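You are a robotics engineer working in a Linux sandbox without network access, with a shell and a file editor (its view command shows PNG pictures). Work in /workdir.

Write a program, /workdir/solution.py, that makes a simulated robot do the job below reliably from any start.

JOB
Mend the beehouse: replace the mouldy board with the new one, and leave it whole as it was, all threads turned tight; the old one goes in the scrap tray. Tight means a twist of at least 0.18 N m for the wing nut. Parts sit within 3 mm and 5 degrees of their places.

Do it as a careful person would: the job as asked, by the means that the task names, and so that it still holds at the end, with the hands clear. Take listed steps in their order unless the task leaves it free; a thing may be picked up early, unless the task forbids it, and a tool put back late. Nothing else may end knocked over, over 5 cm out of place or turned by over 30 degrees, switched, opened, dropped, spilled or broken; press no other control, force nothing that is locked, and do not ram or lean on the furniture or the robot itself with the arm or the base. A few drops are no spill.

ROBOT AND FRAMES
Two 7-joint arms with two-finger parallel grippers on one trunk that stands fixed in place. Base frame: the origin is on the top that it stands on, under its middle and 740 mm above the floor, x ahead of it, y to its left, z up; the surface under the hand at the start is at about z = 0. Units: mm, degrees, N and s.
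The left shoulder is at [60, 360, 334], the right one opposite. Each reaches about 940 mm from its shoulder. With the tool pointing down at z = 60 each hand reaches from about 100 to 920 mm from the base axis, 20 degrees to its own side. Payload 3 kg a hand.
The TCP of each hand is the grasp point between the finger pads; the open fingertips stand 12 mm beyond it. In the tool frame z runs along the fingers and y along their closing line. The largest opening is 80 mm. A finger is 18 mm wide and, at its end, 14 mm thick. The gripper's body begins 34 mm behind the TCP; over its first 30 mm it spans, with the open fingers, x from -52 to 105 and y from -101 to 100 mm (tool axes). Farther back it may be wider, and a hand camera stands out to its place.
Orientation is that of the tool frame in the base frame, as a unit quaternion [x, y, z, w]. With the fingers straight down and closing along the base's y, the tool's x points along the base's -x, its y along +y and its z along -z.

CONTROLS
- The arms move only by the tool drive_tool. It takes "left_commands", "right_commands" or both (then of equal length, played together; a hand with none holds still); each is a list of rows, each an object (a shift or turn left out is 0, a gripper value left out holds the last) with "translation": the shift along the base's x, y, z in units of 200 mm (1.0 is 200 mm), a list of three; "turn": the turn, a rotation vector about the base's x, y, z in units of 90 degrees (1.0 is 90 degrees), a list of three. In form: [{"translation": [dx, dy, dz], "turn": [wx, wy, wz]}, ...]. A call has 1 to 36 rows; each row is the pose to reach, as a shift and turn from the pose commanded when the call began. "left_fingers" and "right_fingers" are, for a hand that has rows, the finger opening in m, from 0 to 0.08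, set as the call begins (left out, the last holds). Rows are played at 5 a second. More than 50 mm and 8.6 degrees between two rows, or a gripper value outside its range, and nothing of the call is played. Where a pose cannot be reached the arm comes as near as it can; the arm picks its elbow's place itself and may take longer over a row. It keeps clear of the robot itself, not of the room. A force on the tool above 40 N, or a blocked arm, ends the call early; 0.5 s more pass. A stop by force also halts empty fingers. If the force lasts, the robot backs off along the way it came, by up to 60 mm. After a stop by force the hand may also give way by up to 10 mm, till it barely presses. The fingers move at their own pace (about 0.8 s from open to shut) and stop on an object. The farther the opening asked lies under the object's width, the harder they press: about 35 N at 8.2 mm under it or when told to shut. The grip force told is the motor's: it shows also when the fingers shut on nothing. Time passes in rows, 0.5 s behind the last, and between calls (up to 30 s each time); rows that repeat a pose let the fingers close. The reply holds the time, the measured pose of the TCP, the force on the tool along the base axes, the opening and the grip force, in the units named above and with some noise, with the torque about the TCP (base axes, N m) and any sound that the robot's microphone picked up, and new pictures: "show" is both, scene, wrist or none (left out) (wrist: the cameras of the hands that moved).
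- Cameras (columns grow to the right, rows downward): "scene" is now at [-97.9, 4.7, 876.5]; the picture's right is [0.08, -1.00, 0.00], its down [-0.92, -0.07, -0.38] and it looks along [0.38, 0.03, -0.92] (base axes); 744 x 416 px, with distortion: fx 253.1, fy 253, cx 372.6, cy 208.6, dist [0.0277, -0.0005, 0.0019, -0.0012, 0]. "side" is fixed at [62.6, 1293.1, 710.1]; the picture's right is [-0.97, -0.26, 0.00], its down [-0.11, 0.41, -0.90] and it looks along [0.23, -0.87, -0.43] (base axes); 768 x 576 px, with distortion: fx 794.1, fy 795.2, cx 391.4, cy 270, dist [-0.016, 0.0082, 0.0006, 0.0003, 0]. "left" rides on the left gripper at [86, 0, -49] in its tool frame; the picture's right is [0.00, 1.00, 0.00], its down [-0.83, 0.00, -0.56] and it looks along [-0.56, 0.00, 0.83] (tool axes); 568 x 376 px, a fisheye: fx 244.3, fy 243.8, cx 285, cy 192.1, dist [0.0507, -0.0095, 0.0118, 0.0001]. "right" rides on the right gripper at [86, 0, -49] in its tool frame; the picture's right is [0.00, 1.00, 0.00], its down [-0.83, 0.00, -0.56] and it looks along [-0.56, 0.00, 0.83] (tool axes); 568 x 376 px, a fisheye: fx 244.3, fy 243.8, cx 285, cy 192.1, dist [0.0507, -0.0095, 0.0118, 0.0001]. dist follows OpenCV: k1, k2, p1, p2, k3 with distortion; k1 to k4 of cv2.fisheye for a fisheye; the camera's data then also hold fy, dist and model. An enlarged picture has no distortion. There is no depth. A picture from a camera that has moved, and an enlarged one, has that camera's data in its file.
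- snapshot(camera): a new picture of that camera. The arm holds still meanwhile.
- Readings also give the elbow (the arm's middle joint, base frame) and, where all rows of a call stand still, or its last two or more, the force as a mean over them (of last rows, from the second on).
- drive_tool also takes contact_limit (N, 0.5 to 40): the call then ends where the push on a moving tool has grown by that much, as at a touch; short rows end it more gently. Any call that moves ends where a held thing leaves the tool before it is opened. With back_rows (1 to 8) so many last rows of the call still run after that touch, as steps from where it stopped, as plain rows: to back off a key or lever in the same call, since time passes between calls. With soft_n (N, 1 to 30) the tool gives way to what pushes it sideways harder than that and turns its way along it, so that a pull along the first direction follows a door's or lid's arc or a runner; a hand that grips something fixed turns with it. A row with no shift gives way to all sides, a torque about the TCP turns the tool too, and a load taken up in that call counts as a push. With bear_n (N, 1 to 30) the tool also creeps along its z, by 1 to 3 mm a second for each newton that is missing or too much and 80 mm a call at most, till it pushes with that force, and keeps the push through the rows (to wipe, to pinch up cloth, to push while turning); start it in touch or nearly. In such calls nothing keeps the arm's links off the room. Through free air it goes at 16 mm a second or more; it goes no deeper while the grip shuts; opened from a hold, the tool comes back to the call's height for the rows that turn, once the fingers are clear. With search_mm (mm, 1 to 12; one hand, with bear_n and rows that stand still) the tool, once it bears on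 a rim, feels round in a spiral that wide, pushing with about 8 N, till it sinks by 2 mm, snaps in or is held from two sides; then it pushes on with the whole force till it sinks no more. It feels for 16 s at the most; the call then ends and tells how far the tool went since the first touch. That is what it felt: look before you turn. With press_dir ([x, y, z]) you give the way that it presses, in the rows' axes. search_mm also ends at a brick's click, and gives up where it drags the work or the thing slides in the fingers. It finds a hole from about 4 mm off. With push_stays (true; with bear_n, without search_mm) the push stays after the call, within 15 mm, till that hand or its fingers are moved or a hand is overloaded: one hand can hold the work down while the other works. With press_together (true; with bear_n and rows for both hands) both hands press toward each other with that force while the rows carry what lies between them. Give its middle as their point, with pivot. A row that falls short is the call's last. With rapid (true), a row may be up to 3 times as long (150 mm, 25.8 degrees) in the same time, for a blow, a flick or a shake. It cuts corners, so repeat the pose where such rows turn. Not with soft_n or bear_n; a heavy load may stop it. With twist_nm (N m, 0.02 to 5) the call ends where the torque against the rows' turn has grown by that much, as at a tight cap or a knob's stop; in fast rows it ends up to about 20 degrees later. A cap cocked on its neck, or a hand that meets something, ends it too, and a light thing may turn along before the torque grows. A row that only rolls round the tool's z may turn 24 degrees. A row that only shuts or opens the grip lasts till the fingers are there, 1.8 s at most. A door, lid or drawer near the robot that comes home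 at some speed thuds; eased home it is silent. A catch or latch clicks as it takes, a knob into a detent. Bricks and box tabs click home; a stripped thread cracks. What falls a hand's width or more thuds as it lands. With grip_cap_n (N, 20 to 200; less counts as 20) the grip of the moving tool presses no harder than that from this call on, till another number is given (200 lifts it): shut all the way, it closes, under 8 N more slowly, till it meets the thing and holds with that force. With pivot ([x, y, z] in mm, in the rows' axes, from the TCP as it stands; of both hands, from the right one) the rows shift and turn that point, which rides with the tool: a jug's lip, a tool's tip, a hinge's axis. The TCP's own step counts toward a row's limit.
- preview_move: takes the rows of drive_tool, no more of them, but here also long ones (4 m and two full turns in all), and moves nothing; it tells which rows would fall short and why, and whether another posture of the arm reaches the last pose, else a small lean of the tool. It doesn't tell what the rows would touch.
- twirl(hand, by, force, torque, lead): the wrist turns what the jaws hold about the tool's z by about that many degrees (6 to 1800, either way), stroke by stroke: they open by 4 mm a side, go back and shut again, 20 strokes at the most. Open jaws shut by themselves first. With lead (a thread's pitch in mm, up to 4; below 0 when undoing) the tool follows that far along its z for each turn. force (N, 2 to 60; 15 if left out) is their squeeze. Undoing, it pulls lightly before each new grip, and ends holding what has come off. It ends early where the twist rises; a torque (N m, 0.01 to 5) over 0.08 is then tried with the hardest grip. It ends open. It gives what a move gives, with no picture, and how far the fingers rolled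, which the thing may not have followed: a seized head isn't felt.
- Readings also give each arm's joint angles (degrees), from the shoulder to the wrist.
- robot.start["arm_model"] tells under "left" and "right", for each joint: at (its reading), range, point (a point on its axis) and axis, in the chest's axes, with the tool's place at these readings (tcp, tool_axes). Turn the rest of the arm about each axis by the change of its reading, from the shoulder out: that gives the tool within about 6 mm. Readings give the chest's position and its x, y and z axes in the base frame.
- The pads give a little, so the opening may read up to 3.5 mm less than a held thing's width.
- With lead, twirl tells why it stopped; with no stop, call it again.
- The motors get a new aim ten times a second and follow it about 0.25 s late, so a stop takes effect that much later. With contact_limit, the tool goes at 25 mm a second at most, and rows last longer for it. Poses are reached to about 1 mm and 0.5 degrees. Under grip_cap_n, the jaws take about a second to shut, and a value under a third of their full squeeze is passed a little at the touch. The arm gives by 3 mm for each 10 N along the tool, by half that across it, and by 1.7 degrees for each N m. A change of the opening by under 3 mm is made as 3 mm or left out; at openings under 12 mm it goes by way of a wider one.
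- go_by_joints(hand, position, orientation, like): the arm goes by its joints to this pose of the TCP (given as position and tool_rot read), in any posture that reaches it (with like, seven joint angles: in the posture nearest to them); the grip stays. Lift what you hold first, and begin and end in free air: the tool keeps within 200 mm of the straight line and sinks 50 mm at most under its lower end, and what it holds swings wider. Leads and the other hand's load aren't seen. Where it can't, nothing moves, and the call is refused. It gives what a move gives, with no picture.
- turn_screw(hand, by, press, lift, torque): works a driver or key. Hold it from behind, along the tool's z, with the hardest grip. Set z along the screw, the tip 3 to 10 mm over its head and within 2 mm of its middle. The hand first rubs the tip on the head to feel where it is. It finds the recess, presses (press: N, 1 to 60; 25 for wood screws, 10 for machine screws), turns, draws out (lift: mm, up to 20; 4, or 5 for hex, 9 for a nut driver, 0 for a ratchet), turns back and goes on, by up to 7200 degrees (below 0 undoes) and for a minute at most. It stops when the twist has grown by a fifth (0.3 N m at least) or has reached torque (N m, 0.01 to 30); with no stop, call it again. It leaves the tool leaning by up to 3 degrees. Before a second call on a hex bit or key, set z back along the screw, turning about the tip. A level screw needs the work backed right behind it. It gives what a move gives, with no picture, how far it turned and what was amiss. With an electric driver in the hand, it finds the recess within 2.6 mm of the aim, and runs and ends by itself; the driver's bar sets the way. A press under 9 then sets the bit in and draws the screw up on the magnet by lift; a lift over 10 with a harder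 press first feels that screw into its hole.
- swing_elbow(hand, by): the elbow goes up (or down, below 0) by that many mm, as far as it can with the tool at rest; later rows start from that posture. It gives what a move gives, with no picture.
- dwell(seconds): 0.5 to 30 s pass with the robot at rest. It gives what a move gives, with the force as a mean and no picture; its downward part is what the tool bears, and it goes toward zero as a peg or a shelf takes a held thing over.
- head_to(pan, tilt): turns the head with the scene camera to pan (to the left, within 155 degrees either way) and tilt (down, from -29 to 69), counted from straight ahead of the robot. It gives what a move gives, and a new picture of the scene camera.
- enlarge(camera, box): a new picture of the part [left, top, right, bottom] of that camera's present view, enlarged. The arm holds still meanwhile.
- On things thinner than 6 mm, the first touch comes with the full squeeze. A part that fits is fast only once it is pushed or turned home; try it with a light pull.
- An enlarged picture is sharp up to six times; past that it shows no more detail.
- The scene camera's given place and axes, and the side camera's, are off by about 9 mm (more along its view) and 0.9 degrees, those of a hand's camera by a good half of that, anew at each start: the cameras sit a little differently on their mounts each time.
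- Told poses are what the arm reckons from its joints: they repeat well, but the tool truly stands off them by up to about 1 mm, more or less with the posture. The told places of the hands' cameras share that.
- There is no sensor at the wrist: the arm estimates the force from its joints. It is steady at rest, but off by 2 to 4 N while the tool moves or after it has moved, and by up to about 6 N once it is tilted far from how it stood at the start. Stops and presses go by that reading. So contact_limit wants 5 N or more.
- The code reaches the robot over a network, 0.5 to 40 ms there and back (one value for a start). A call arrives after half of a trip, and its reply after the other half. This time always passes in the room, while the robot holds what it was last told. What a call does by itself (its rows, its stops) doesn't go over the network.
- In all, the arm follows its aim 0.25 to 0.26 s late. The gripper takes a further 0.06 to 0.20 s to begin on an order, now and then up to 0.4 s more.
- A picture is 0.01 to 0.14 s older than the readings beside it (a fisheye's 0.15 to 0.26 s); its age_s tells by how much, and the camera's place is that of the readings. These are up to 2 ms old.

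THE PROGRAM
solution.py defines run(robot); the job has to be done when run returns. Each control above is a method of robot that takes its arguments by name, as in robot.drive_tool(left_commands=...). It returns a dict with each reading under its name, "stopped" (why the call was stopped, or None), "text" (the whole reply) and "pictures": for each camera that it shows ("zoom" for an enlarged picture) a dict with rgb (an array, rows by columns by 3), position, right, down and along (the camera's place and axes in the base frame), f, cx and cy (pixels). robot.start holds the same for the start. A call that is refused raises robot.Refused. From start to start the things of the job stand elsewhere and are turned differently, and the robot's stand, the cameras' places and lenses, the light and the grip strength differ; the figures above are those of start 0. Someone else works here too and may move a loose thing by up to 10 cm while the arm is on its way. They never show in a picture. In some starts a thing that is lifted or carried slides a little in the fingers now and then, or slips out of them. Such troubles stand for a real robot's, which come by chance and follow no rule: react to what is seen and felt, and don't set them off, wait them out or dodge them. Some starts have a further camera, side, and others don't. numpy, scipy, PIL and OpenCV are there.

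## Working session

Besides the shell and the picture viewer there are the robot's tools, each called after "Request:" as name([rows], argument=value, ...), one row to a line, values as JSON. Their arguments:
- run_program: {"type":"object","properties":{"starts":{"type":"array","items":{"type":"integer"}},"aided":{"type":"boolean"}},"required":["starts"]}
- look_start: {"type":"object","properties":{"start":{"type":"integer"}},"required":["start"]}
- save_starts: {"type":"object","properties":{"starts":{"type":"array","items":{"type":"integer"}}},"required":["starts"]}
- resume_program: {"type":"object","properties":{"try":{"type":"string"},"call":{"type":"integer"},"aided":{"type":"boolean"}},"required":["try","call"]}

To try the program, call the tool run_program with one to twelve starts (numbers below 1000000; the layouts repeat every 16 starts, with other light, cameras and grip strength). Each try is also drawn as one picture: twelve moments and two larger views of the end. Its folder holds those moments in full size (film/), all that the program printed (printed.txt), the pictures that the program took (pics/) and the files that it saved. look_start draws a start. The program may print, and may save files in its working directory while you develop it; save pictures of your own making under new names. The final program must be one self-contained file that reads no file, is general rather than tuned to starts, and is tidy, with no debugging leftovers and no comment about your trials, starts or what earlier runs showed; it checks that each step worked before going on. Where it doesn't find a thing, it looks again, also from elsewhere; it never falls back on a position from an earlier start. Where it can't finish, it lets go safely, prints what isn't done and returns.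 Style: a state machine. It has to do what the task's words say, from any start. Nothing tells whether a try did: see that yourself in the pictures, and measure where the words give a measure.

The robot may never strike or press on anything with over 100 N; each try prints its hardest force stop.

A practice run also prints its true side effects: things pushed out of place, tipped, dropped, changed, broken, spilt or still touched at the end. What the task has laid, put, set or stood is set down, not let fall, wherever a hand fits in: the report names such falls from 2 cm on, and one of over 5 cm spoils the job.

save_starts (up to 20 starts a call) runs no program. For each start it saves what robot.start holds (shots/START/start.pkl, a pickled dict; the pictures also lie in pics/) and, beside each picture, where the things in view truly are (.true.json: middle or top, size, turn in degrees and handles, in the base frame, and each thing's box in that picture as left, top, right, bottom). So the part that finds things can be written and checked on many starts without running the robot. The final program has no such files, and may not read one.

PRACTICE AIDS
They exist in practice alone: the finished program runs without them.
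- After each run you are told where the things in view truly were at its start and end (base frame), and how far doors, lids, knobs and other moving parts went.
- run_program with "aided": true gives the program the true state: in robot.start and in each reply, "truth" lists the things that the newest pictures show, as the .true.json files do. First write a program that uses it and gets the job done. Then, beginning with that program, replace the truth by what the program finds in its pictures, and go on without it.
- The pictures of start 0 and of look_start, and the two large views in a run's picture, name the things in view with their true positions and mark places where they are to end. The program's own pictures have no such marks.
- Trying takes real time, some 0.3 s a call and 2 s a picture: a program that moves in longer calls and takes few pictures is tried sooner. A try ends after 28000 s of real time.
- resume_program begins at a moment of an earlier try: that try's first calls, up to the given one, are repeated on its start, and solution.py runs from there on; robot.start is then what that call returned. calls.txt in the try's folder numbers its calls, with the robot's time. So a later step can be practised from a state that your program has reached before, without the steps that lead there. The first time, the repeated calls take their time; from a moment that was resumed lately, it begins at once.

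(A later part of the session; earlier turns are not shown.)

```bash
cd /workdir && cat src/c_things.py
```

```text
# ---------------------------------------------------------------- things
# A part's frame lies in the middle of its underside, with x along its length.

ROD_X, ROD_TOP, FOOT_TOP, TRAY_FLOOR = 45, 161, 22, 4


class Shape:
    """Visible edges, solid boxes, and the top face by whose colour the shape is sought."""

    def __init__(self, half, height, edges, blocks, face=None, border=8, upright=(), fingers=0):
        self.half, self.height, self.blocks, self.upright = half, height, blocks, upright
        self.fixed_edges, self.middle, self.radius = edges, np.array([0, 0, height / 2]), norm([*half, height / 2])
        self.face, x, y = face or (flat(z=height), *half)
        self.inside = carry(self.face, grid(np.linspace(-.92, .92, 9) * x, np.linspace(-.88, .88, 5) * y, [0]))
        self.outside = carry(self.face, outline(x + border, y + border, 0, (x + y + 2 * border) / 10)[:, :3])
        self.claim = np.vstack([outline(*half, 0, 12)[:, :3], self.inside[::2] * (1, 1, 0),
                                grid(steps(20, 10), (-fingers, fingers), [0])])
        pitch = 5 + min(max(half), 200) / 25
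        self.skin = np.vstack([carry(middle, grid(*[np.linspace(-h, h, int(h / pitch) + 2) for h in size]))
                               for middle, size in blocks])

    def edges(self, eye):
        return np.vstack([self.fixed_edges] + [flanks(*cylinder, eye) for cylinder in self.upright])


def board_shape():
    """Four grooves run from the open end at -x to an end wall at +x."""
    sides = [((-75, y, 16), (67.5, y, 16)) for y in (7.3, 14.8, 18.2, 25.7)]
    ends = [((-75, a, 16), (-75, b, 16)) for a, b in ((0, 7.3), (14.8, 18.2), (25.7, 29))]
    ends += [((67.5, a, 16), (67.5, b, 16)) for a, b in ((7.3, 14.8), (18.2, 25.7))] + [((75, 0, 16), (75, 29, 16))]
    half = np.vstack([lines(sides, 12), lines([((-75, 29, 16), (75, 29, 16))], 6), lines(ends, 2)])
    edges = [mirrored(half, 1), mirrored(circle(ROD_X, 0, 16, 3.6, 16), 0), outline(75, 29, 0, 10)]
    return Shape((75, 29), 16, np.vstack(edges), [block(75, 29, (0, 16))], fingers=48)


def roof_shape():
    quarter = np.vstack([lines([((0, 12, 30), (88, 12, 30)), ((0, 46, 4), (88, 46, 4))], 6),
                         lines([((88, 0, 30), (88, 12, 30)), ((88, 16, 16.7), (88, 46, 4))], 3)])
    edges = [mirrored(mirrored(quarter, 0), 1), mirrored(circle(ROD_X, 0, 30, 3.6, 16), 0)]
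    blocks = [block(88, 46, (0, 4)), block(88, 28, (0, 11)), block(88, 12, (0, 30))]
    return Shape((88, 46), 30, np.vstack(edges), blocks, (flat(z=8), 88, 46), 10)


def nut_shape():
    profile = [(4.7, 10.4), (12, 20), (18, 20), (18, 10.5)]
    wing = [((a, 2, b), (c, 2, d)) for (a, b), (c, d) in zip(profile, profile[1:])]
    wing = np.vstack([mirrored(lines(wing, 2), 1), lines([((x, -2, 20), (x, 2, 20)) for x in (12, 18)], 1.3)])
    rim = circle(0, 0, 10.4, 7.4, 28)
    edges = [mirrored(wing, 0), rim[np.abs(rim[:, 1]) > 2.5], circle(0, 0, 10.4, 2.75, 16)]
    blocks = [block(6.6, 3.7, (0, 10), flat(yaw=yaw)) for yaw in (0, 60, 120)]
    for side in (flat(), flat(yaw=180)):
        slant = side @ frame(turn=(0, 37.7, 0))
        blocks += [block((12, 18), 2, (10.5, 20), side), block((-2.6, 7.6), 2, (8, 20), slant)]
    return Shape((18, 7.5), 20, np.vstack(edges), blocks, (flat(z=11), 12, 4), 16, [(0, 7.4, 2, 9)], 36)


def foot_shape():
    rods = (-ROD_X, ROD_X)
    edges = [outline(95, 54.7, FOOT_TOP, 5, 3)] + [circle(x, 0, ROD_TOP, 1.5, 8) for x in rods]
    blocks = [block(95, 55, (0, FOOT_TOP))] + [block((x - 2, x + 2), 2, (FOOT_TOP, ROD_TOP)) for x in rods]
    return Shape((95, 55), FOOT_TOP, np.vstack(edges), blocks, upright=[(x, 3, 127, 157) for x in rods])


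def tray_shape():
    walls = [block((s * 100, s * 104), 59, (0, 28)) for s in (1, -1)]
    walls += [block(104, (s * 55, s * 59), (0, 28)) for s in (1, -1)]
    return Shape((104, 59), 28, outline(104, 59, 28, 5, 14), walls + [block(100, 55, (0, TRAY_FLOOR))],
                 (flat(z=24), 104, 59), 10)


def leaflet_shape():
    """A sheet that leans back towards +x, on its stand."""
    sheet = frame((-21, 0, 135), (0, -60.3, 0))
    blocks = [block(151, 211, (-4, 0), sheet), block((30, 97), 210, (0, 60)), block((30, 60), 210, (0, 200))]
    return Shape((97, 210), 265, carried(sheet, outline(151, 211, 0, 10)), blocks, (sheet, 151, 211), 14)


def trunk_shape():
    """The foot of the robot's pole and the bases of its arms."""
    bases = [block(x, y, (0, z), flat(y=side)) for side in (360, -360)
             for x, y, z in (((0, 132), 45, 140), ((-90, 116), 86, 140), ((-90, 80), 95, 20))]
    return Shape((200, 455), 140, None, bases + [block(45, 45, (0, 300))])


BOARD, ROOF, NUT, FOOT = board_shape(), roof_shape(), nut_shape(), foot_shape()
TRAY, LEAFLET, TRUNK = tray_shape(), leaflet_shape(), trunk_shape()
OVERTURNED = frame((0, 0, BOARD.height), (180, 0, 0))

# Tints. The third number tells whether a thing is dark or bright, where that matters.
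YELLOW, BRASS, TERRACOTTA = (.05, -.72, 0), (.12, -.62, 0), (.3, -.11, 0)
BLACK, WHITE = (-.22, .14, -1), (-.22, .13, 1)


class Thing:
    """A thing and what carries it: the bench (None), another thing or an arm."""

    def __init__(self, name, shape, *colours, home=None):
        self.name, self.shape, self.colours, self.home = name, shape, list(colours), home
        self.carrier = self.offset = None

    @property
    def pose(self):
        return self.offset if self.carrier is None else self.carrier.pose @ self.offset

    def set(self, pose, carrier=None):
        self.carrier, self.offset = carrier, pose if carrier is None else inv(carrier.pose) @ pose

    def blocks(self):
        return moved(self.pose, self.shape.blocks)

    def skin(self):
        return carry(self.pose, self.shape.skin)

    def bottom(self):
        return self.skin()[:, 2].min()

    def edges(self, eye):
        return carried(self.pose, self.shape.edges(carry(inv(self.pose), eye)))


def bench_tone(view):
    """The tints that the wooden bench top has in this view, in the shade and in the light."""
    uv = view.pixels(grid(steps(270, 15) + 400, steps(390, 15), [0]))
    tints = view.sample(view.tints, uv[view.frames(uv)])
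    wood = tints[tints[:, 0] > np.quantile(tints[:, 0], .6) - .12]
    lit = wood[:, 2] > np.quantile(wood[:, 2], (.1, .9)).mean()
    return np.median(wood[~lit], 0), np.median(wood[lit], 0)


def likeness(tints, colours):
    """0 to 1 for each tint: how well it matches one of the colours."""
    best = np.zeros(tints.shape[:-1], np.float32)
    for *hue, light in colours:
        size = norm(hue)
        along, across = (tints[..., :2] @ axis for axis in np.float32([hue, (-hue[1], hue[0])] / size))
        match = np.clip((along / size - .35) / .3, 0, 1) * np.exp(-(across / (.08 + .27 * np.abs(along))) ** 4)
        if light:
            match *= np.clip((tints[..., 2] - .5) * light * 4 + .5, 0, 1)
        best = np.maximum(best, match)
    return best


def seek(view, match, shape, places, blocks, yaws=None):
    """The pose, at one of the places, where the shape's top face best covers the matching pixels; and its score."""
    middles = places + (0, 0, shape.face[2, 3])
    places = places[view.sample(cv2.blur(match, (5, 5)), view.pixels(middles)) > .3]
    places = places[view.sees(places + (0, 0, shape.face[2, 3]), blocks)]
    best = None, 0
    for yaw in np.arange(-90, 90, 5) if yaws is None else yaws:
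        if len(places):
            uv = [view.pixels(carry(flat(yaw=yaw), ring) + places[:, None]) for ring in (shape.inside, shape.outside)]
            inside, outside = ((view.sample(match, u) * view.frames(u)).mean(1) for u in uv)
            score = inside - outside
            if score.max() > best[1]:
                best = flat(*places[score.argmax()], yaw), score.max()
    return best


def align(view, edges, pose, reach, swing, blocks):
    """The slide and turn on the level, about `pose`, that lays the edges on the picture's; and the share met."""
    edges = edges[view.sees(edges[:, :3], blocks)]
    if len(edges) < 25:
        return np.eye(4), 0
    centre = frame(pose[:3, 3])
    local = carried(inv(centre), edges)
    pitch = norm(edges[:, :3] - view.eye, axis=1).min() / view.picture['f']
    step = max(1.6 * pitch, reach / 9)
    shifts = grid(steps(step * np.ceil(reach / step), step), steps(step * np.ceil(reach / step), step), [0])
    turn = np.degrees(1.5 * step / norm(local[:, :2], axis=1).max())
    yaws = steps(turn * np.ceil(swing / turn), turn)
    scores = np.array([view.support(carried(centre @ flat(yaw=yaw), local), shifts, 1.0) for yaw in yaws])
    row, column = np.unravel_index(scores.argmax(), scores.shape)
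    start = centre @ flat(*shifts[column], yaws[row])
    x, share = fit_edges(lambda x: [(view, view.camera, carried(start @ flat(*x), local))], (3, 3, .7, 5), (3, 2, 2))
    return start @ flat(x[0], x[1], 0, x[3]) @ inv(centre), share


def lengthwise(view, edges, pose, blocks):
    """The slide along the pose's x at which the edges find most support in the picture."""
    edges, slides = edges[view.sees(edges[:, :3], blocks)], steps(105, 1)
    return slides[view.support(edges, np.outer(slides, pose[:3, 0]), 1.0).argmax()] if len(edges) else 0


@cache
def hand_blocks(gap):
    """The gripper, its camera and its flange, in tool axes."""
    fingers = [block(10, np.sort(s * (gap / 2 + np.array(y))), z)
               for s in (1, -1) for y, z in (((0, 14), (-8, 12)), ((6, 21), (-18, -8)), ((4, 25), (-34, -18)))]
    body = [block(18, 101, (-50, -34)), block(26, 103, (-100, -50)), block((-52, -26), 17, (-84, -44))]
    camera = [block((66, 106), 24, (-70, -34)), block((55, 90), 14, (-95, -66)), block((26, 60), 14, (-110, -82))]
    return fingers + body + camera + [block(46, 46, (-170, -100))]


def own_blocks(view):
    """What of the hand stands in its camera's way."""
    return moved(view.tool, hand_blocks(view.gap)[:8])


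def fit_in_hand(view, shape, pose, reach):
    """The pose of a held part that may have slid or tipped between the pads; and the share of edges met."""
    def edges_at(placed):
        edges = carried(placed, shape.edges(carry(inv(placed), view.eye)))
        return edges[view.sees(edges[:, :3], own_blocks(view) + moved(placed, shape.blocks))]

    best = pose, -1
    shifts = grid(steps(reach, .75), [0], steps(reach, .75)) @ view.tool[:3, :3].T
    for tip in steps(reach, 1):
        tipped = view.tool @ frame(turn=(0, tip, 0)) @ inv(view.tool) @ pose
        edges = edges_at(tipped)
        if len(edges) >= 20:
            scores = view.support(edges, shifts, 1.5)
            if scores.max() > best[1]:
                best = frame(shifts[scores.argmax()]) @ tipped, scores.max()
    if best[1] < 0:
        return pose, 0
    local = carried(inv(view.tool), edges_at(best[0]))
    x, share = fit_edges(lambda x: [(view, view.camera, carried(view.tool @ nudge(x), local))],
                         (2, .5, 2, .2, 2, .2), (4, 3, 2))
    return view.tool @ nudge(x) @ inv(view.tool) @ best[0], share


class Silhouette:
    """What a view shows round a place: rays from the eye, and for each how well it has the colour sought."""

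    def __init__(self, view, match, known, centre, radius, blocks):
        plane = steps(radius, radius / 20)
        facing = Rotation.align_vectors([centre - view.eye], [(0, 0, 1)])[0].as_rotvec(degrees=True)
        rays = carry(frame(centre - view.eye, facing), grid(plane, plane, [0]))
        uv = view.pixels(view.eye + rays)
        shown = view.sample(match, uv)
        tells = view.frames(uv) & ~view.sample(known, uv) & ((shown > .5) | view.sees(view.eye + .9 * rays, blocks))
        self.eye, self.points, self.shown = view.eye, view.eye + 2 * rays[tells], shown[tells]

    def overlap(self, blocks):
        """The intersection and the union of the boxes' outline with the colour."""
        covered = hidden(blocks, self.eye, self.points)
        return self.shown[covered].sum(), np.maximum(self.shown, covered).sum()


def fit_outline(silhouettes, shape, starts, freedom):
    """The pose, near one of the starts, in which the shape best fills the silhouettes; and the share that it fills."""
    def placed(x, start):
        centre = carry(start, shape.middle)
        return frame(centre) @ nudge(x) @ frame(-centre) @ start

    def misfit(x, start):
        pose = placed(x, start)
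        common, either = np.sum([silhouette.overlap(moved(pose, shape.blocks)) for silhouette in silhouettes], 0)
        return 1 - common / (either + 1e-9) + .01 * (1 - pose[2, 2])

    fits = [(misfit(np.zeros(6), start), start) for start in starts]
    for count, size in ((8, 1), (3, .6), (1, .3)):
        simplex = size * np.vstack([np.zeros(6), np.diag(freedom)])
        options = {'initial_simplex': simplex, 'maxfev': 130}
        refine = partial(minimize, misfit, simplex[0], method='Nelder-Mead', options=options)
        found = [(refine(args=(start,)), start) for _, start in sorted(fits, key=lambda fit: fit[0])[:count]]
        fits = [(result.fun, placed(result.x, start)) for result, start in found]
    return fits[0][1], 1 - fits[0][0]


def closed_end(view, pose, blocks):
    """Above 0 where the board's end wall lies at its +x end: only at the open end do grooves break the top face."""
    contrast = []
    for end in (-1, 1):
        along = end * np.array([69.5, 71, 72.5])
        groove, rib = (carry(pose, grid(along, across, [16])) for across in ((-22, -11, 11, 22), (-3, -1, 1, 3)))
        seen = view.sees(groove, blocks) & view.sees(rib, blocks)
        if seen.sum() < 5:
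            return 0
        groove, rib = (view.sample(view.logs, view.pixels(points[seen])) for points in (groove, rib))
        contrast.append(np.median(norm(groove - rib, axis=1)))
    return contrast[0] - contrast[1]


def ribbing(view, pose, blocks):
    """How often and how much the brightness rises and falls across a board's top face; None if that is not in view."""
    points = carry(pose, grid(steps(25.5, 1.5), steps(60, 6), [16])[:, [1, 0, 2]]).reshape(-1, 21, 3)
    seen = view.sees(points.reshape(-1, 3), blocks).reshape(-1, 21).all(0)
    if seen.sum() > 6 and carry(inv(pose), view.eye)[2] > 60:
        profile = np.median(view.sample(view.tints, view.pixels(points[:, seen]))[..., 2], axis=1)
        return np.abs(np.diff(profile)).sum() - np.ptp(profile)


def rib_tints(view, pose, blocks, shift=0):
    """The tints along a board's middle rib; with `shift`, at points that much further along."""
    points = grid(steps(66, 2), steps(5, 2.5), [16])
    points = points[np.abs(np.abs(points[:, 0]) - ROD_X) > 10]
    points = points[view.sees(carry(pose, points), blocks)]
    return view.sample(view.tints, view.pixels(carry(pose @ flat(shift), points)))
```

```bash
cd /workdir && cat src/e_bench.py
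```

```text
# ---------------------------------------------------------------- the bench

BOARDS, NUT_SEAT, NUT_START = 6, 148, 154.5
WALL, BENCH_END = 715, -395  # the working room ends here, ahead and to the right
ASKEW = 8  # a part that leans more than this does not lie on its base
SPOTS = grid(np.arange(150, WALL, 15), np.arange(BENCH_END, 340, 15), [0])


class Bench:
    """What stands on the bench, kept up to date from pictures."""

    def __init__(self):
        self.house, self.trunk = Thing('beehouse', FOOT), Thing('robot', TRUNK)
        self.tray, self.leaflet = Thing('scrap tray', TRAY, BLACK), Thing('leaflet', LEAFLET, WHITE)
        self.new = Thing('new board', BOARD, YELLOW)
        self.boards = [Thing(f'board {n + 1}', BOARD, home=flat(z=FOOT_TOP + 16 * n)) for n in range(BOARDS)]
        self.roof = Thing('roof', ROOF, TERRACOTTA, home=flat(z=FOOT_TOP + 16 * BOARDS))
        self.nuts = [Thing(f'{name} wing nut', NUT, BRASS, home=flat(x, 0, NUT_START))
                     for name, x in (('near', -ROD_X), ('far', ROD_X))]
        self.trunk.set(flat())
        for part in self.boards + [self.roof]:
            part.carrier, part.offset = self.house, part.home
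        for nut in self.nuts:
            nut.carrier, nut.offset = self.house, at_height(nut.home, NUT_SEAT)
        self.bare, self.reserved = np.zeros(len(SPOTS), bool), {}

    def things(self, but=()):
        """The things whose place is known."""
        things = [self.trunk, self.leaflet, self.tray, self.house, self.new, self.roof] + self.boards + self.nuts
        return [thing for thing in things if thing not in but and thing.offset is not None
                and (thing.carrier is not self.house or self.house.offset is not None)]

    def stack(self):
        return [part for part in self.boards + [self.new, self.roof] if part.carrier is self.house]

    def in_place(self, part):
        return part.carrier is self.house and close(part.offset, part.home, 3, 5)

    def top(self):
        """The uppermost of the parts that are stacked on the rods."""
        return max(self.stack(), key=lambda part: part.offset[2, 3], default=self.house)

    def screens(self, view, but=()):
        """All that may hide something in this view."""
        return own_blocks(view) + [box for thing in self.things(but) for box in thing.blocks()]

    def note_bare(self, view):
        """Marks the spots at which the view shows bare bench top."""
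        tints = np.abs(view.sample(cv2.medianBlur(view.tints, 5), view.pixels(SPOTS)))
        self.bare |= view.sees(SPOTS, self.screens(view)) & (tints < (.13, .13, .8)).all(1)

    def edges(self, view, thing):
        return np.vstack([part.edges(view.eye) for part in ([thing, self.top()] if thing is self.house else [thing])])

    def match(self, view, thing, reach):
        """Shifts a thing to where the view shows its edges. Returns how well edges and colour agree, 0 to 1."""
        swing = 90 if thing.shape is NUT else 6
        shift, share = align(view, self.edges(view, thing), thing.pose, reach, swing, self.screens(view))
        thing.set(shift @ thing.pose, thing.carrier)
        part = self.top() if thing is self.house else thing
        face = carry(part.pose, part.shape.inside)
        face = face[view.sees(face, self.screens(view, [part]))]
        if len(face) > 8 and part.colours:
            colour = likeness(view.sample(view.tints, view.pixels(face)), part.colours).mean()
            share = (share + .15 * (colour > .92)) * (colour > .2)
        return share

    def track(self, view, thing, reach=8):
        """Corrects the pose of a thing that is about where it was, or slid lengthwise. False if it isn't there."""
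        before = thing.offset
        if tilt(thing.pose) > ASKEW:
            silhouette = self.silhouette(view, thing, carry(thing.pose, thing.shape.middle))
            pose, share = fit_outline([silhouette], thing.shape, [thing.pose], (4, 4, 0, 0, 0, 6))
            thing.offset = pose if share > .75 else before
            common, either = silhouette.overlap(thing.blocks())
            return common > .22 * either
        share, best = self.match(view, thing, reach), thing.offset
        slide = lengthwise(view, self.edges(view, thing), thing.pose, self.screens(view))
        if thing.shape is not NUT and abs(slide) > 3:
            thing.offset = best @ flat(slide)
            share, best = max((share, best), (self.match(view, thing, 4) - .05, thing.offset), key=lambda fit: fit[0])
        thing.offset = best if share > .55 else before
        if share > .55 and thing.shape is BOARD and closed_end(view, thing.pose, self.screens(view)) < -.2:
            thing.offset = best @ flat(yaw=180)
            self.match(view, thing, reach)
        return share > .55

    def colour_maps(self, view, thing):
        """How well each pixel has the thing's colour, and which pixels belong to other things that may have it too."""
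        colours = (self.top() if thing is self.house else thing).colours

        def alike(other):
            if other.colours and other is not self.leaflet:
                return likeness(np.array(other.colours), colours).max() > .15
            return other is self.leaflet or other.shape is BOARD

        others = [other for other in self.things([thing, thing.carrier]) if other.carrier is not thing and alike(other)]
        return likeness(view.tints, colours), view.covered([box for other in others for box in other.blocks()])

    def silhouette(self, view, part, centre):
        match, known = self.colour_maps(view, part)
        return Silhouette(view, match, known, centre, 1.3 * part.shape.radius, self.screens(view, [part]))

    def patches(self, view, part):
        """The places where the view shows a patch of the part's colour and about its size, the nearest first."""
        match, known = self.colour_maps(view, part)
        xs, ys = np.arange(0, WALL + 60, 2), np.arange(BENCH_END - 60, 760, 2)
        points = grid(xs, ys, [10])
        uv = view.pixels(points)
        shown = (view.sample(match * ~known, uv) > .5) & view.frames(uv)
        labels = cv2.connectedComponents(shown.reshape(len(xs), -1).astype(np.uint8))[1].ravel()
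        sizes = np.bincount(labels) / np.prod(part.shape.half)
        places = [points[labels == label].mean(0) for label in np.flatnonzero((sizes > .25) & (sizes < 4))]
        return sorted(places, key=lambda place: apart(frame(place), part.pose))

    def pin_down(self, views, part, place):
        """Finds how a part lies from its outline in several views, the first of which shows it over `place`."""
        shape, eye = part.shape, views[0].eye
        disc = grid(*[steps(shape.radius, shape.radius / 6)] * 2, [0])
        ray = (eye - place) / (eye - place)[2]
        layers = np.array([place + ray * (z - place[2]) + disc for z in range(4, 190, 3)])
        votes = sum(view.sample(match * ~known, view.pixels(layers))
                    for view in views for match, known in [self.colour_maps(view, part)]) ** 3 + 1e-9
        level = votes.sum(1).argmax()
        centre = np.average(layers[level], 0, votes[level])
        starts = [flat(*centre, yaw) @ frame(turn=(roll, 0, 0)) @ frame(turn=(0, pitch, 0)) @ frame(-shape.middle)
                  for yaw, roll, pitch in grid(range(0, 360, 20), range(0, 181, 30), (-50, -25, 0, 25, 50, 90))]
        pose, share = fit_outline([self.silhouette(view, part, centre) for view in views[-3:]], shape, starts,
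                                  [shape.radius / 7] * 3 + [15] * 3)
        if share < .6:
            return False
        if shape is BOARD:
            pose = max(pose, pose @ OVERTURNED, key=lambda way: way[2, 2] + grooves_shown(views, way))
        pose = pose if tilt(pose) > ASKEW else flat(*pose[:3, 3], heading(pose))
        self.lay(part, raised(pose, -self.fall(part, pose)))
        self.track(views[-1], part)
        return True

    def fall(self, part, pose):
        """How far a part at this pose is above the bench top, or above what else lies under its lowest points."""
        skin = carry(pose, part.shape.skin)
        bottom, blocks = skin[:, 2].min(), [box for thing in self.things([part]) for box in thing.blocks()]
        feet = skin[skin[:, 2] < bottom + 3]
        drops = np.arange(-3, bottom - 1, .5)
        return next((drop for drop in drops if distance(blocks, feet - (0, 0, drop)).min() < .3), bottom)

    def lay(self, thing, pose):
        """Notes a loose thing at a pose, or on the tray's floor if that is about where it is."""
        thing.set(pose)
        if thing is self.tray or self.tray.offset is None or tilt(pose) >= ASKEW or pose[2, 3] >= 2 * TRAY_FLOOR:
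            return
        if (np.abs(carry(inv(self.tray.pose), pose[:3, 3])[:2]) < TRAY.half).all():
            thing.set(at_height(pose, TRAY_FLOOR), self.tray)

    def spot(self, view, thing):
        """Finds the thing in the view: where it was, or else wherever its colour shows."""
        if thing.offset is not None and self.track(view, thing):
            return True
        sought = self.top() if thing is self.house else thing
        rise = sought.offset[2, 3] if thing is self.house else 0
        step = {NUT: 3, LEAFLET: 12}.get(sought.shape, 6)
        places = grid(np.arange(0, WALL, step), np.arange(BENCH_END - 60, 720, step), [rise])
        own = [thing] + [part for part in self.things() if part.carrier is thing]
        match, known = self.colour_maps(view, thing)
        pose, score = seek(view, match * ~known, sought.shape, places, self.screens(view, own),
                           steps(45, 3) if thing is self.leaflet else None)
        if score < .4:
            return False
        before = thing.carrier, thing.offset
        if thing.offset is not None and abs(wrap(heading(pose) - heading(thing.pose))) > 90:
            pose = pose @ flat(yaw=180)
        self.lay(thing, at_height(pose, 0))
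        if self.track(view, thing, 2 * step):
            return True
        thing.carrier, thing.offset = before
        return False

    def on_rod(self, view, place):
        """The place, shifted to the tip of the rod that the view shows there."""
        foot, eye = frame((*place[:2, 3], 0)), view.eye - place[:3, 3]
        edges = np.vstack([circle(0, 0, ROD_TOP, 1.65, 16), flanks(0, 3, NUT_SEAT + 1, ROD_TOP - 4, eye, .7)])
        shift, share = align(view, carried(foot, edges), foot, 3, 0, own_blocks(view))
        return frame((shift @ foot - foot)[:3, 3] * (share > .6)) @ place

    def sits(self, view, part):
        """Whether the view shows the part lying flat on the rods. Notes it if a board lies the other way round."""
        if part.shape is NUT:
            return self.track(view, part, 4)
        if not self.track(view, self.house):
            return False
        if part.shape is BOARD and closed_end(view, part.pose, self.screens(view)) < -.5:
            part.offset = part.offset @ flat(yaw=180)
        pose, share = fit_in_hand(view, part.shape, part.pose, 6)
        return share > .55 and close(pose, part.pose, 2.5, 2)

    def examine(self, view, board):
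        """Learns the top board's colour and which way it and those under it face. True if it is blotched with mould."""
        tints, before, after = (rib_tints(view, board.pose, self.screens(view), shift) for shift in (0, -4, 4))
        mouldy = np.median(norm((before - after)[:, :2], axis=1)) > .065
        thirds = np.array_split(tints[np.argsort(tints[:, 1])], 3 if mouldy else 1)
        board.colours = [np.median(share, 0) * (1, 1, 0) for share in thirds]
        if not mouldy and closed_end(view, board.pose, self.screens(view)) < -.2:
            for part in self.stack():
                part.offset = part.home = part.home @ flat(yaw=180)
        return mouldy

    def clearances(self, arm, poses, gap, but=(), laden=True):
        """For each pose of the arm's tool, the room that is left to the things, the wall and the bench top."""
        points = np.vstack([thing.skin() for thing in self.things([arm.held, *but])])
        rooms = []
        for pose in poses:
            blocks = arm.blocks(pose, gap, laden)
            near = points[norm(points - carry(pose, (0, 0, -100)), axis=1) < 260]
            extents = np.array([np.abs(middle[:3, :3]) @ half * (1, 0, -1) + middle[:3, 3] for middle, half in blocks])
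            rooms.append(min(distance(blocks, near).min(initial=WALL - extents[:, 0].max()), extents[6:10, 2].min()))
        return np.array(rooms)

    def room(self, shape, pose, but=()):
        """How far a shape at this pose, and the fingers that hold it, would be from the things, seen from above."""
        points = np.vstack([thing.skin() for thing in self.things(but)])
        return cKDTree(points[:, :2]).query(carry(pose, shape.claim)[:, :2])[0].min()

    def lies_well(self, part):
        """Whether a part rests on its base in the open, or is a board that rests in the tray."""
        if part.carrier is self.tray:
            return part.shape is BOARD
        return tilt(part.pose) < ASKEW and part.bottom() < 1 and self.room(part.shape, part.pose, [part]) > 5

    def free_places(self, part, arms, margin, avoid=()):
        """Poses on the bare bench with this margin round the part and the fingers; the least wasteful first."""
        things = self.things([part])
        taken = [(thing, thing.pose) for thing in things] + list(self.reserved.items())
        claims = [carry(pose, thing.shape.claim) for thing, pose in taken if thing is not part]
        points = np.vstack([thing.skin() for thing in things] + claims)
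        crowd, tall, spots = cKDTree(points[:, :2]), cKDTree(points[points[:, 2] > 40, :2]), SPOTS[:, :2]
        usable = (crowd.query(spots)[0] > part.shape.half[1] + margin) & (tall.query(spots)[0] > 60)
        for arm in arms:
            usable &= np.abs(norm(spots - arm.shoulder[:2], axis=1) - 525) < 250
        for thing in avoid:
            usable &= norm(spots - thing.pose[:2, 3], axis=1) > 300
        spots = spots[usable]
        cost = norm(spots - part.pose[:2, 3], axis=1) / 20
        places = []
        for yaw in range(0, 180, 15):
            covered = spots[:, None] + carry(flat(yaw=yaw), part.shape.claim)[:, :2]
            edge = np.minimum(WALL - covered[..., 0], covered[..., 1] - BENCH_END + margin)
            room = np.minimum(crowd.query(covered, distance_upper_bound=150)[0], np.minimum(edge, 150))
            fits = room.min(1) > margin
            bare = self.bare[cKDTree(SPOTS[:, :2]).query(covered[fits])[1]].mean(1)
            costs = (cost + room.mean(1))[fits] + 300 * np.maximum(.9 - bare, 0)
            places += [(c, *spot, 0, yaw) for c, spot in zip(costs, spots[fits])]
        return (flat(*place[1:]) for place in sorted(places))
```

```bash
cd /workdir && cat src/d_arms.py && sed -n 1,280p src/f_hands.py
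```

```text
# ---------------------------------------------------------------- arms


class Mishap(Exception):
    """A step has gone wrong in a way that a fresh look may mend. `lost` is a thing that has to be found anew."""

    def __init__(self, what, lost=None):
        super().__init__(what)
        self.lost = lost


class Arm:
    """Moves one hand along poses and keeps its readings."""

    NEAR, FAR = 212, 706  # the distances from shoulder to wrist that the elbow can make

    def __init__(self, robot, side, rest):
        self.robot, self.side, self.rest = robot, side, rest
        self.sign = 1 if side == 'left' else -1
        self.shoulder = np.array([60, 360 * self.sign, 334])
        self.mount, self.tone = CAMERA, NO_TONE
        self.held = self.width = None
        self.read(robot.start)
        self.aim = self.pose

    def read(self, reply):
        keys = 'position', 'tool_rot', 'finger_gap', 'contact_force', 'torque'
        place, turn, self.gap, force, torque = (reply[f'{self.side}_{key}'] for key in keys)
        self.pose = frame(place, Rotation.from_quat(turn).as_rotvec(degrees=True))
        self.load, self.twist = -force[2], torque[2]

    def wrist(self, pose):
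        back = carry(pose, (0, 0, -207))
        inward = self.shoulder - back
        inward -= pose[:3, 2] * (inward @ pose[:3, 2])
        return back + 88 * inward / norm(inward)

    def span(self, pose):
        return norm(self.wrist(pose) - self.shoulder)

    def bearing(self, pose):
        return np.degrees(np.arctan2(pose[1, 3] - self.shoulder[1], pose[0, 3] - self.shoulder[0]))

    def roll(self, pose):
        """The tool's heading, counted from the middle of the last joint's range."""
        return wrap(heading(pose) - self.bearing(pose) + 45 * self.sign)

    def reaches(self, pose, spare=0):
        return self.NEAR + spare <= self.span(pose) <= self.FAR - spare and abs(self.roll(pose)) < 140

    def in_reach(self, pose, spare=4):
        """The pose, leant about the TCP just so far that the arm spans it."""
        across, centre = flat(yaw=self.bearing(pose))[:3, 1], frame(pose[:3, 3])
        for _ in range(45):
            span = self.span(pose)
            if self.NEAR + spare <= span <= self.FAR - spare:
                break
            pose = centre @ frame(turn=across * (1 if span < self.FAR / 2 else -1)) @ inv(centre) @ pose
        return pose

    def midway(self, goal, height):
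        """A pose half way to the goal, drawn in towards the shoulder."""
        bearing, roll = ((angle(self.aim) + angle(goal)) / 2 for angle in (self.bearing, self.roll))
        return flat(*self.shoulder[:2], height, bearing) @ grip(430, 0, 0, roll - 45 * self.sign)

    def blocks(self, pose, gap, laden):
        """The hand and the wrist; if laden, also what the hand holds."""
        wrist = block((-60, 134), 60, (-55, 60), flat(*self.wrist(pose), self.bearing(pose)))
        blocks = moved(pose, hand_blocks(gap)) + [wrist]
        return blocks + (moved(pose @ self.held.offset, self.held.shape.blocks) if laden and self.held else [])

    def path(self, *poses, pace=45, turn=8):
        """Rows from the present aim through the poses. They go round the shoulder, and the wrist stays in its range."""
        rows, pivot = [], frame(self.shoulder)
        for start, goal in zip((self.aim, *poses), poses):
            swing = wrap(self.bearing(goal) - self.bearing(start))
            yaw = swing + self.roll(goal) - self.roll(start)
            tilt = turn_of(inv(start) @ flat(yaw=-yaw) @ goal)
            a, b = start[:3, 3] - self.shoulder, carry(flat(yaw=-swing), goal[:3, 3] - self.shoulder)
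            length = np.hypot(norm(b - a), np.radians(swing) * max(norm(a[:2]), norm(b[:2])))
            count = int(max(1, np.ceil(length / pace), np.ceil(np.hypot(yaw, norm(tilt)) / turn)))
            for share in np.arange(1, count + 1) / count:
                rows.append(flat(yaw=yaw * share) @ start @ frame(turn=tilt * share))
                rows[-1][:3, 3] = carry(pivot @ flat(yaw=swing * share), a + share * (b - a))
        return rows

    def commands(self, rows):
        commands, last = [], np.zeros(3)
        for row in rows:
            turn = turn_of(row @ inv(self.aim))
            last = min(turn, turn * (1 - 360 / (norm(turn) + 1e-9)), key=lambda way: norm(way - last))
            commands.append({'translation': ((row - self.aim)[:3, 3] / 200).tolist(), 'turn': (last / 90).tolist()})
        return {f'{self.side}_commands': commands}

    def can(self, rows):
        rows = rows[::-(len(rows) // 37 + 1)][::-1]
        return 'fall short' not in self.robot.preview_move(**self.commands(rows))['text']

    def play(self, rows, gap=None, **limits):
        """Plays the rows; False where one of the given limits has ended them."""
        fingers = {} if gap is None else {f'{self.side}_fingers': gap / 1000}
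        for first in range(0, len(rows), 36):
            part = rows[first:first + 36]
            reply = self.robot.drive_tool(**self.commands(part), **fingers, **limits)
            self.read(reply)
            stopped = reply['stopped']
            if not stopped and ('bear_n' in limits or close(self.pose, part[-1], 5, 4)):
                self.aim = self.pose if 'bear_n' in limits else part[-1]
                continue
            self.aim = self.pose
            if stopped and 'asked' in stopped:
                return False
            raise Mishap(f'the {self.side} hand was ' + (stopped or 'left short of its aim'))
        return True

    def move(self, *poses, gap=None, settle=2, **pace):
        """Sets the fingers, then goes through the poses and comes to rest."""
        rows = [self.aim] * (gap is not None) + self.path(*poses, **pace)
        self.play(rows + rows[-1:] * settle, gap)

    def feel(self, goal, force):
        """Goes slowly to the goal or to a touch, and creeps at the last. Returns how far the goal still is."""
        rows = self.path(goal, pace=1.5)
        self.play(rows[-7::-3][::-1] + rows[-6:], contact_limit=force)
        return differ(self.aim, goal)[0]

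    def fold(self, joints):
        """Takes the posture nearest to these joint angles at the place of rest, if there is a way to it."""
        turn = Rotation.from_matrix(self.rest[:3, :3]).as_quat()
        with suppress(self.robot.Refused):
            self.read(self.robot.go_by_joints(hand=self.side, position=self.rest[:3, 3].tolist(),
                                              orientation=turn.tolist(), like=joints))
            self.aim = self.pose

    def look(self, box=None):
        """A picture from the hand at rest. The next move starts from where the hand truly is."""
        reply = self.robot.enlarge(camera=self.side, box=box) if box else self.robot.snapshot(camera=self.side)
        picture = next(iter(reply['pictures'].values()))
        view = View(picture, self.pose[:3, 3], self.gap, self.mount, self.tone)
        self.pose = self.aim = view.tool
        return view
# ---------------------------------------------------------------- handling

CRUISE, HOVER, MARGINS = 230, 45, (30, 22, 14)

# For each shape: the tool's usual pose on it, and the opening with which to come and go.
# A board is held off its middle, so that the rods pass on either side of the hand's body.
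HOLDS = {BOARD: grip(-12.7, 0, 14), ROOF: grip(0, 0, 32), NUT: grip(0, 0, 14)}
OPENINGS = {BOARD: 69, ROOF: 60, NUT: 46}
# Postures of the left arm at rest: ready for work, and with its wide shoulder joint turned out of the right hand's way.
READY, TUCKED = [-55, 0, 0, 90, 0, 90, 0], [55, 0, -110, 90, 0, 90, 0]


def odd_grips(shape, pose):
    """Every tool pose in which a part at this pose can be held well enough to lay it down anew."""
    def over(x, y, floor, yaw, lean):
        return grip(x, y, floor + 12.4 * np.cos(np.radians(lean)) + 9 * abs(np.sin(np.radians(lean))), yaw, lean)

    leans = 0, 12, 24, 34, 42, -18
    if shape is ROOF:
        holds = [over(along, 0, 19, 0, lean) for lean in leans for along in (0, 25, -25, 70, -70)]
    elif shape is BOARD:
        holds = [over(along, 0, 1.5, 0, lean) for lean in leans for along in (-12.7, 15, -40, 40, -62, 62)]
        holds += [frame((0, 0, 8), (90, 0, 0)) @ over(0, 0, 12, yaw, lean) for lean in leans for yaw in (0, 180)]
        holds += [OVERTURNED @ over(62, 0, 1.5, 0, lean) for lean in (42, 34, 24)]
    else:
        holds = [over(0, 0, 1.5, yaw, lean) for lean in leans for yaw in (0, 25, -25)]
    grips = [pose @ flat(yaw=yaw) @ hold for hold in holds for yaw in (0, 180)]
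    if shape is NUT:
        middle, tips = carry(pose, [NUT.middle, (0, 0, 15)])[:, :2]
        floor = carry(pose, NUT.skin)[:, 2].min() + 1.5
        grips += [over(*tips, floor, wings(pose) + yaw, lean) for lean in leans[1:] for yaw in (90, -90)]
        grips += [over(*middle, floor, wings(pose) + yaw, lean) for lean in leans for yaw in range(0, 360, 20)]
    return [goal for goal in grips if tilt(goal) > 125]


def eased(pose):
    """The tool pose, leant back so far that the hand clears a level top."""
    x, y = pose[2, :2]
    excess = 180 - tilt(pose) - (45 if x > 2 * abs(y) else 18)
    return pose @ frame(turn=np.array([y, -x, 0]) / np.hypot(x, y) * excess) if excess > 0 else pose


def nut_lean(hold):
    """The lean at which to set down a nut that is held so, and how far that leaves it from standing.

    If it cannot be brought to rock onto its base, it is laid on the side of its hub.
    From there a grip on the tips of its wings stands it up.
    """
    leans = np.radians(np.arange(-20, 53, 2))
    tilts = np.degrees(np.arccos(np.clip(hold[2, 0] * np.sin(leans) - hold[2, 2] * np.cos(leans), -1, 1)))
    flaws = np.where(tilts < 30, tilts, 60 + np.abs(tilts - 90))
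    return np.degrees(leans[flaws.argmin()]), flaws.min()


def wings(pose):
    """The direction of a nut's wings, seen from above."""
    return np.degrees(np.arctan2(pose[1, 0], pose[0, 0]))


def awkwardness(shape, pose, goal):
    """How badly a grip serves to set a part on its base. A nut is best held square to its wings and its axis."""
    hold = inv(pose) @ goal
    if shape is NUT:
        return 1.5 * nut_lean(hold)[1] + 5 * abs(wrap(heading(goal) - wings(pose), 90)) + 60 * abs(hold[2, 1])
    return norm(hold[:2, 3]) / 5 + 3 * differ(hold, eased(hold))[1]


def girth(part, tool):
    """How wide a part is between the pads."""
    points = carry(inv(tool), part.skin())
    return np.ptp(points[(np.abs(points[:, 0]) < 10) & (points[:, 2] < 13), 1])


class Hands:
    """Looking, taking and setting down, with one arm at work and the other at rest."""

    def __init__(self, robot, bench):
        self.bench = bench
        self.right = Arm(robot, 'right', grip(300, -600, 520))
        self.left = Arm(robot, 'left', flat(60, 360, 0, 55) @ grip(560, 0, 520))
        self.lookouts = {self.right: grip(330, -200, 330, 0, 20), self.left: grip(330, 480, 400, 0, 20)}
        self.working, self.goal, self.troubled = None, None, []

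    def other(self, arm):
        return self.left if arm is self.right else self.right

    def use(self, arm):
        """Makes this the arm at work."""
        if arm is not self.working:
            self.travel(self.other(arm), self.other(arm).rest)
            self.left.fold(READY if arm is self.left else TUCKED)
            self.working = arm
        if arm.tone is NO_TONE:
            self.calibrate(arm)

    def calibrate(self, arm):
        """Finds from the hand's own fingers where its camera sits, and from the bench top how it sees colours."""
        for yaw in (0, 25, -25):
            self.travel(arm, flat(*self.lookouts[arm][:3, 3], yaw) @ grip(lean=20), 80)
            mount, share = mount_from_fingers(arm.look([90, 230, 480, 376]))
            if share > .75:
                arm.mount = mount
                arm.tone = bench_tone(arm.look())
                return
        raise Mishap(f'the {arm.side} camera does not show the fingers clearly')

    def route(self, arm, goal, gap, then=()):
        """Rows to the goal, straight or over the things, whichever leaves more room; None if there is no way."""
        detours, ways = [[]], []
        for height in (CRUISE, CRUISE + 90):
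            up, down = ([arm.in_reach(at_height(pose, height))] * bool(pose[2, 3] < height) for pose in (arm.aim, goal))
            detours += [up + down, up + [arm.midway(goal, height + 20)] + down]
        for poses in (detour + [goal] for detour in detours):
            rooms = self.bench.clearances(arm, arm.path(*poses, pace=14), gap)
            if rooms[-1] > 1 and np.trim_zeros(rooms > 1, 'f').all():
                ways.append((np.square(np.maximum(28 - rooms, 0)).sum() + len(rooms), poses))
        for _, poses in sorted(ways, key=lambda way: way[0]):
            if arm.can(arm.path(*poses, *then)):
                return arm.path(*poses) + [goal] * 2

    def travel(self, arm, goal, gap=None):
        if gap is None and close(arm.aim, goal, 1, 1):
            return
        rows = self.route(arm, goal, arm.gap if gap is None else gap)
        if not rows:
            raise Mishap(f'the {arm.side} hand has no free way')
        arm.play(rows, gap)

    def suits(self, arm, goal, gap, but=(), spare=0):
        """Whether the hand can come down to the goal from above."""
        if not arm.reaches(goal, spare):
            return False
        descent = [arm.in_reach(pose, 0) for pose in (goal, goal @ flat(z=-HOVER / 2), raised(goal, HOVER))]
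        needed = 1.5 if goal[2, 3] > 40 else 4 + .75 * spare
        return self.bench.clearances(arm, descent, gap, but, laden=False).min() > needed

    def plan(self, arm, goals, gap, but=()):
        """The first goal that the arm can get to, and the rows that bring it above that goal.

        A goal on the bench that has twice led to a mishap is passed over.
        """
        goals = (goal for goal in goals if goal[2, 3] > 40 or sum(close(goal, bad, 8, 8) for bad in self.troubled) < 2)
        for goal in islice((goal for goal in goals if self.suits(arm, goal, gap, but)), 30):
            self.use(arm)
            rows = self.route(arm, arm.in_reach(raised(goal, HOVER)), gap, [goal @ flat(z=-HOVER / 2), goal])
            if rows:
                self.goal = goal
                return goal, rows
        return None, None

    def grips(self, arm, part, pose, odd=False):
        """Tool poses for holding a part, the handiest first: for the stack, with the camera on the robot's side."""
        def strain(goal):
            return (max(250 - arm.span(raised(goal, HOVER)), 0) + .8 * (180 - tilt(goal)) + abs(arm.roll(goal)) / 12
                    + awkwardness(part.shape, pose, goal))

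        def facing(goal):
            return abs(heading(self.bench.house.pose @ part.home @ inv(pose) @ goal))

        if odd:
            return sorted(odd_grips(part.shape, pose), key=strain)
        usual = (pose @ flat(yaw=yaw) @ HOLDS[part.shape] for yaw in (0, 180) if tilt(pose) < ASKEW)
        return sorted(usual, key=strain if part.shape is NUT or part.home is None else facing)

    def plan_grip(self, arm, part, odd=False):
        return self.plan(arm, self.grips(arm, part, part.pose, odd), OPENINGS[part.shape], [part])

    def look_from(self, arm, *poses):
        """A view from the first of the poses that the arm can get to, or None."""
        self.use(arm)
        for pose in poses:
            rows = self.route(arm, arm.in_reach(pose), 80)
            if rows:
                arm.play(rows, 80)
                return arm.look()

    def look_round(self, thing):
        """Views from one place after another, first from above the thing's last place."""
        stations = [(self.right, grip(260, 0, 400)), (self.left, self.lookouts[self.left]),
                    (self.right, self.lookouts[self.right]), (self.right, grip(330, 130, 380, 180)),
                    (self.right, grip(400, 220, 340, 0, 20)), (self.right, grip(520, -220, 340, 0, 20)),
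                    (self.right, grip(200, -140, 340, 140)), (self.left, grip(400, 560, 340, -140))]
        if thing.offset is not None:
            x, y = thing.pose[:2, 3]
            arm = self.left if y > 300 else self.right
            stations.insert(0, (arm, flat(x, y, 330, arm.bearing(thing.pose)) @ grip(50, 0, 0, 0, 10)))
        for view in filter(None, (self.look_from(*station) for station in stations)):
            self.bench.note_bare(view)
            yield view

    def look_about(self, place, radius):
        """Enlarged views of all that lies within this radius of a place, from three sides."""
        arm = self.left if place[1] > 300 else self.right
        heights = (150, CRUISE, 330)[int(apart(frame(place), self.bench.house.pose) < 130):]
        for yaw in arm.bearing(frame(place)) - 45 * arm.sign + np.array([-100, 0, 100]):
            view = self.look_from(arm, *(grip(*place[:2], height, yaw) for height in heights))
            if view:
                uv = np.clip(view.pixels(place + circle(0, 0, 10, radius)[:, :3]), 0, view.image.shape[1::-1])
                yield arm.look([*uv.min(0).astype(int).tolist(), *uv.max(0).astype(int).tolist()])

    def find(self, thing):
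        """Looks for a thing that stands on its base. Returns the view that shows it."""
        for view in self.look_round(thing):
            if self.bench.spot(view, thing):
                return view
        raise Mishap(f'the {thing.name} is not to be found')

    def locate(self, part):
        """Looks for a part that may lie anyhow: by its colour from afar, then by its outline from several sides."""
        tried = []
        for view in self.look_round(part):
            for place in self.bench.patches(view, part)[:2]:
                if all(norm(place - other) > 15 for other in tried):
                    tried.append(place)
                    if self.bench.pin_down([view, *self.look_about(place, part.shape.radius + 40)], part, place):
                        return
        raise Mishap(f'the {part.name} is not to be found')

    def look_at_house(self):
        """A look from close beside the house, which shows its rods and its top part."""
        arm, house = self.right, self.bench.house
        self.use(arm)
        yaw = 180 * (abs(wrap(heading(house.pose))) > 90)
        self.travel(arm, house.pose @ flat(yaw=yaw) @ grip(-12.7, -55, CRUISE - 20), 80)
        return arm.look()

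    def view_house(self):
        view = self.look_at_house()
        if not self.bench.spot(view, self.bench.house):
            raise Mishap('the beehouse is not as it should be', self.bench.house)
        return view

    def trace(self, part):
        """Finds a part that has got away, on the rods or wherever it has fallen; and lays it anew if it lies badly."""
        bench, house, seat = self.bench, self.bench.house, None
        if part.home is not None and apart(part.pose, house.pose @ part.home) < 12:
            seat = part.pose if part.carrier is house else house.pose @ part.home
            part.set(seat, house)
            if bench.sits(self.look_at_house(), part):
                return
        self.locate(part)
        if seat is not None and differ(part.pose, seat)[0] < 6 and tilt(part.pose) < ASKEW:
            part.set(seat, house)
            return
        for _ in range(4):
            if bench.lies_well(part) or not self.relay(part):
                return

    def approach(self, arm, part, odd=False):
        """Brings the open hand above the part and looks at it there. Returns the pose in which to grip it."""
        on_rods = part.carrier is self.bench.house and part.shape is not NUT
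        for _ in range(4):
            goal, rows = self.plan_grip(arm, part, odd)
            if not rows:
                raise Mishap(f'the {arm.side} hand cannot get at the {part.name}', part)
            arm.play(rows, OPENINGS[part.shape])
            hold, seen = inv(part.pose) @ goal, self.bench.house if on_rods else part
            if not self.bench.spot(arm.look(), seen):
                raise Mishap(f'the {part.name} is not where it was', seen)
            for yaw in (0, 180) if part.shape is NUT else (0,):
                if close(part.pose @ flat(yaw=yaw) @ hold, goal, 6, 5):
                    return part.pose @ flat(yaw=yaw) @ hold
        raise Mishap(f'the {part.name} is seen somewhere else each time', part)

    def seize(self, arm, part, odd=False):
        """Shuts the fingers on a part, without lifting it."""
        goal = self.approach(arm, part, odd)
        arm.move(arm.in_reach(goal @ flat(z=-HOVER / 2), 0), pace=12, settle=0)
        if arm.feel(goal, 10) > 1.5 and arm.feel(goal, 10) > 1.5:
            raise Mishap(f'something is in the way at the {part.name}', part)
        if part.shape is NUT and tilt(part.pose) > 80:
            arm.feel(raised(goal, -5), 6)
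            arm.move(raised(arm.aim, 1.2), settle=1)
        arm.move(gap=0, settle=1)
        arm.width = arm.gap
        if abs(arm.gap + 1 - girth(part, goal)) > 3.5:
            raise Mishap(f'the fingers did not shut on the {part.name}', part)

    def lift(self, arm, part):
        """Lifts a seized part clear of the bench, or of the rods."""
```

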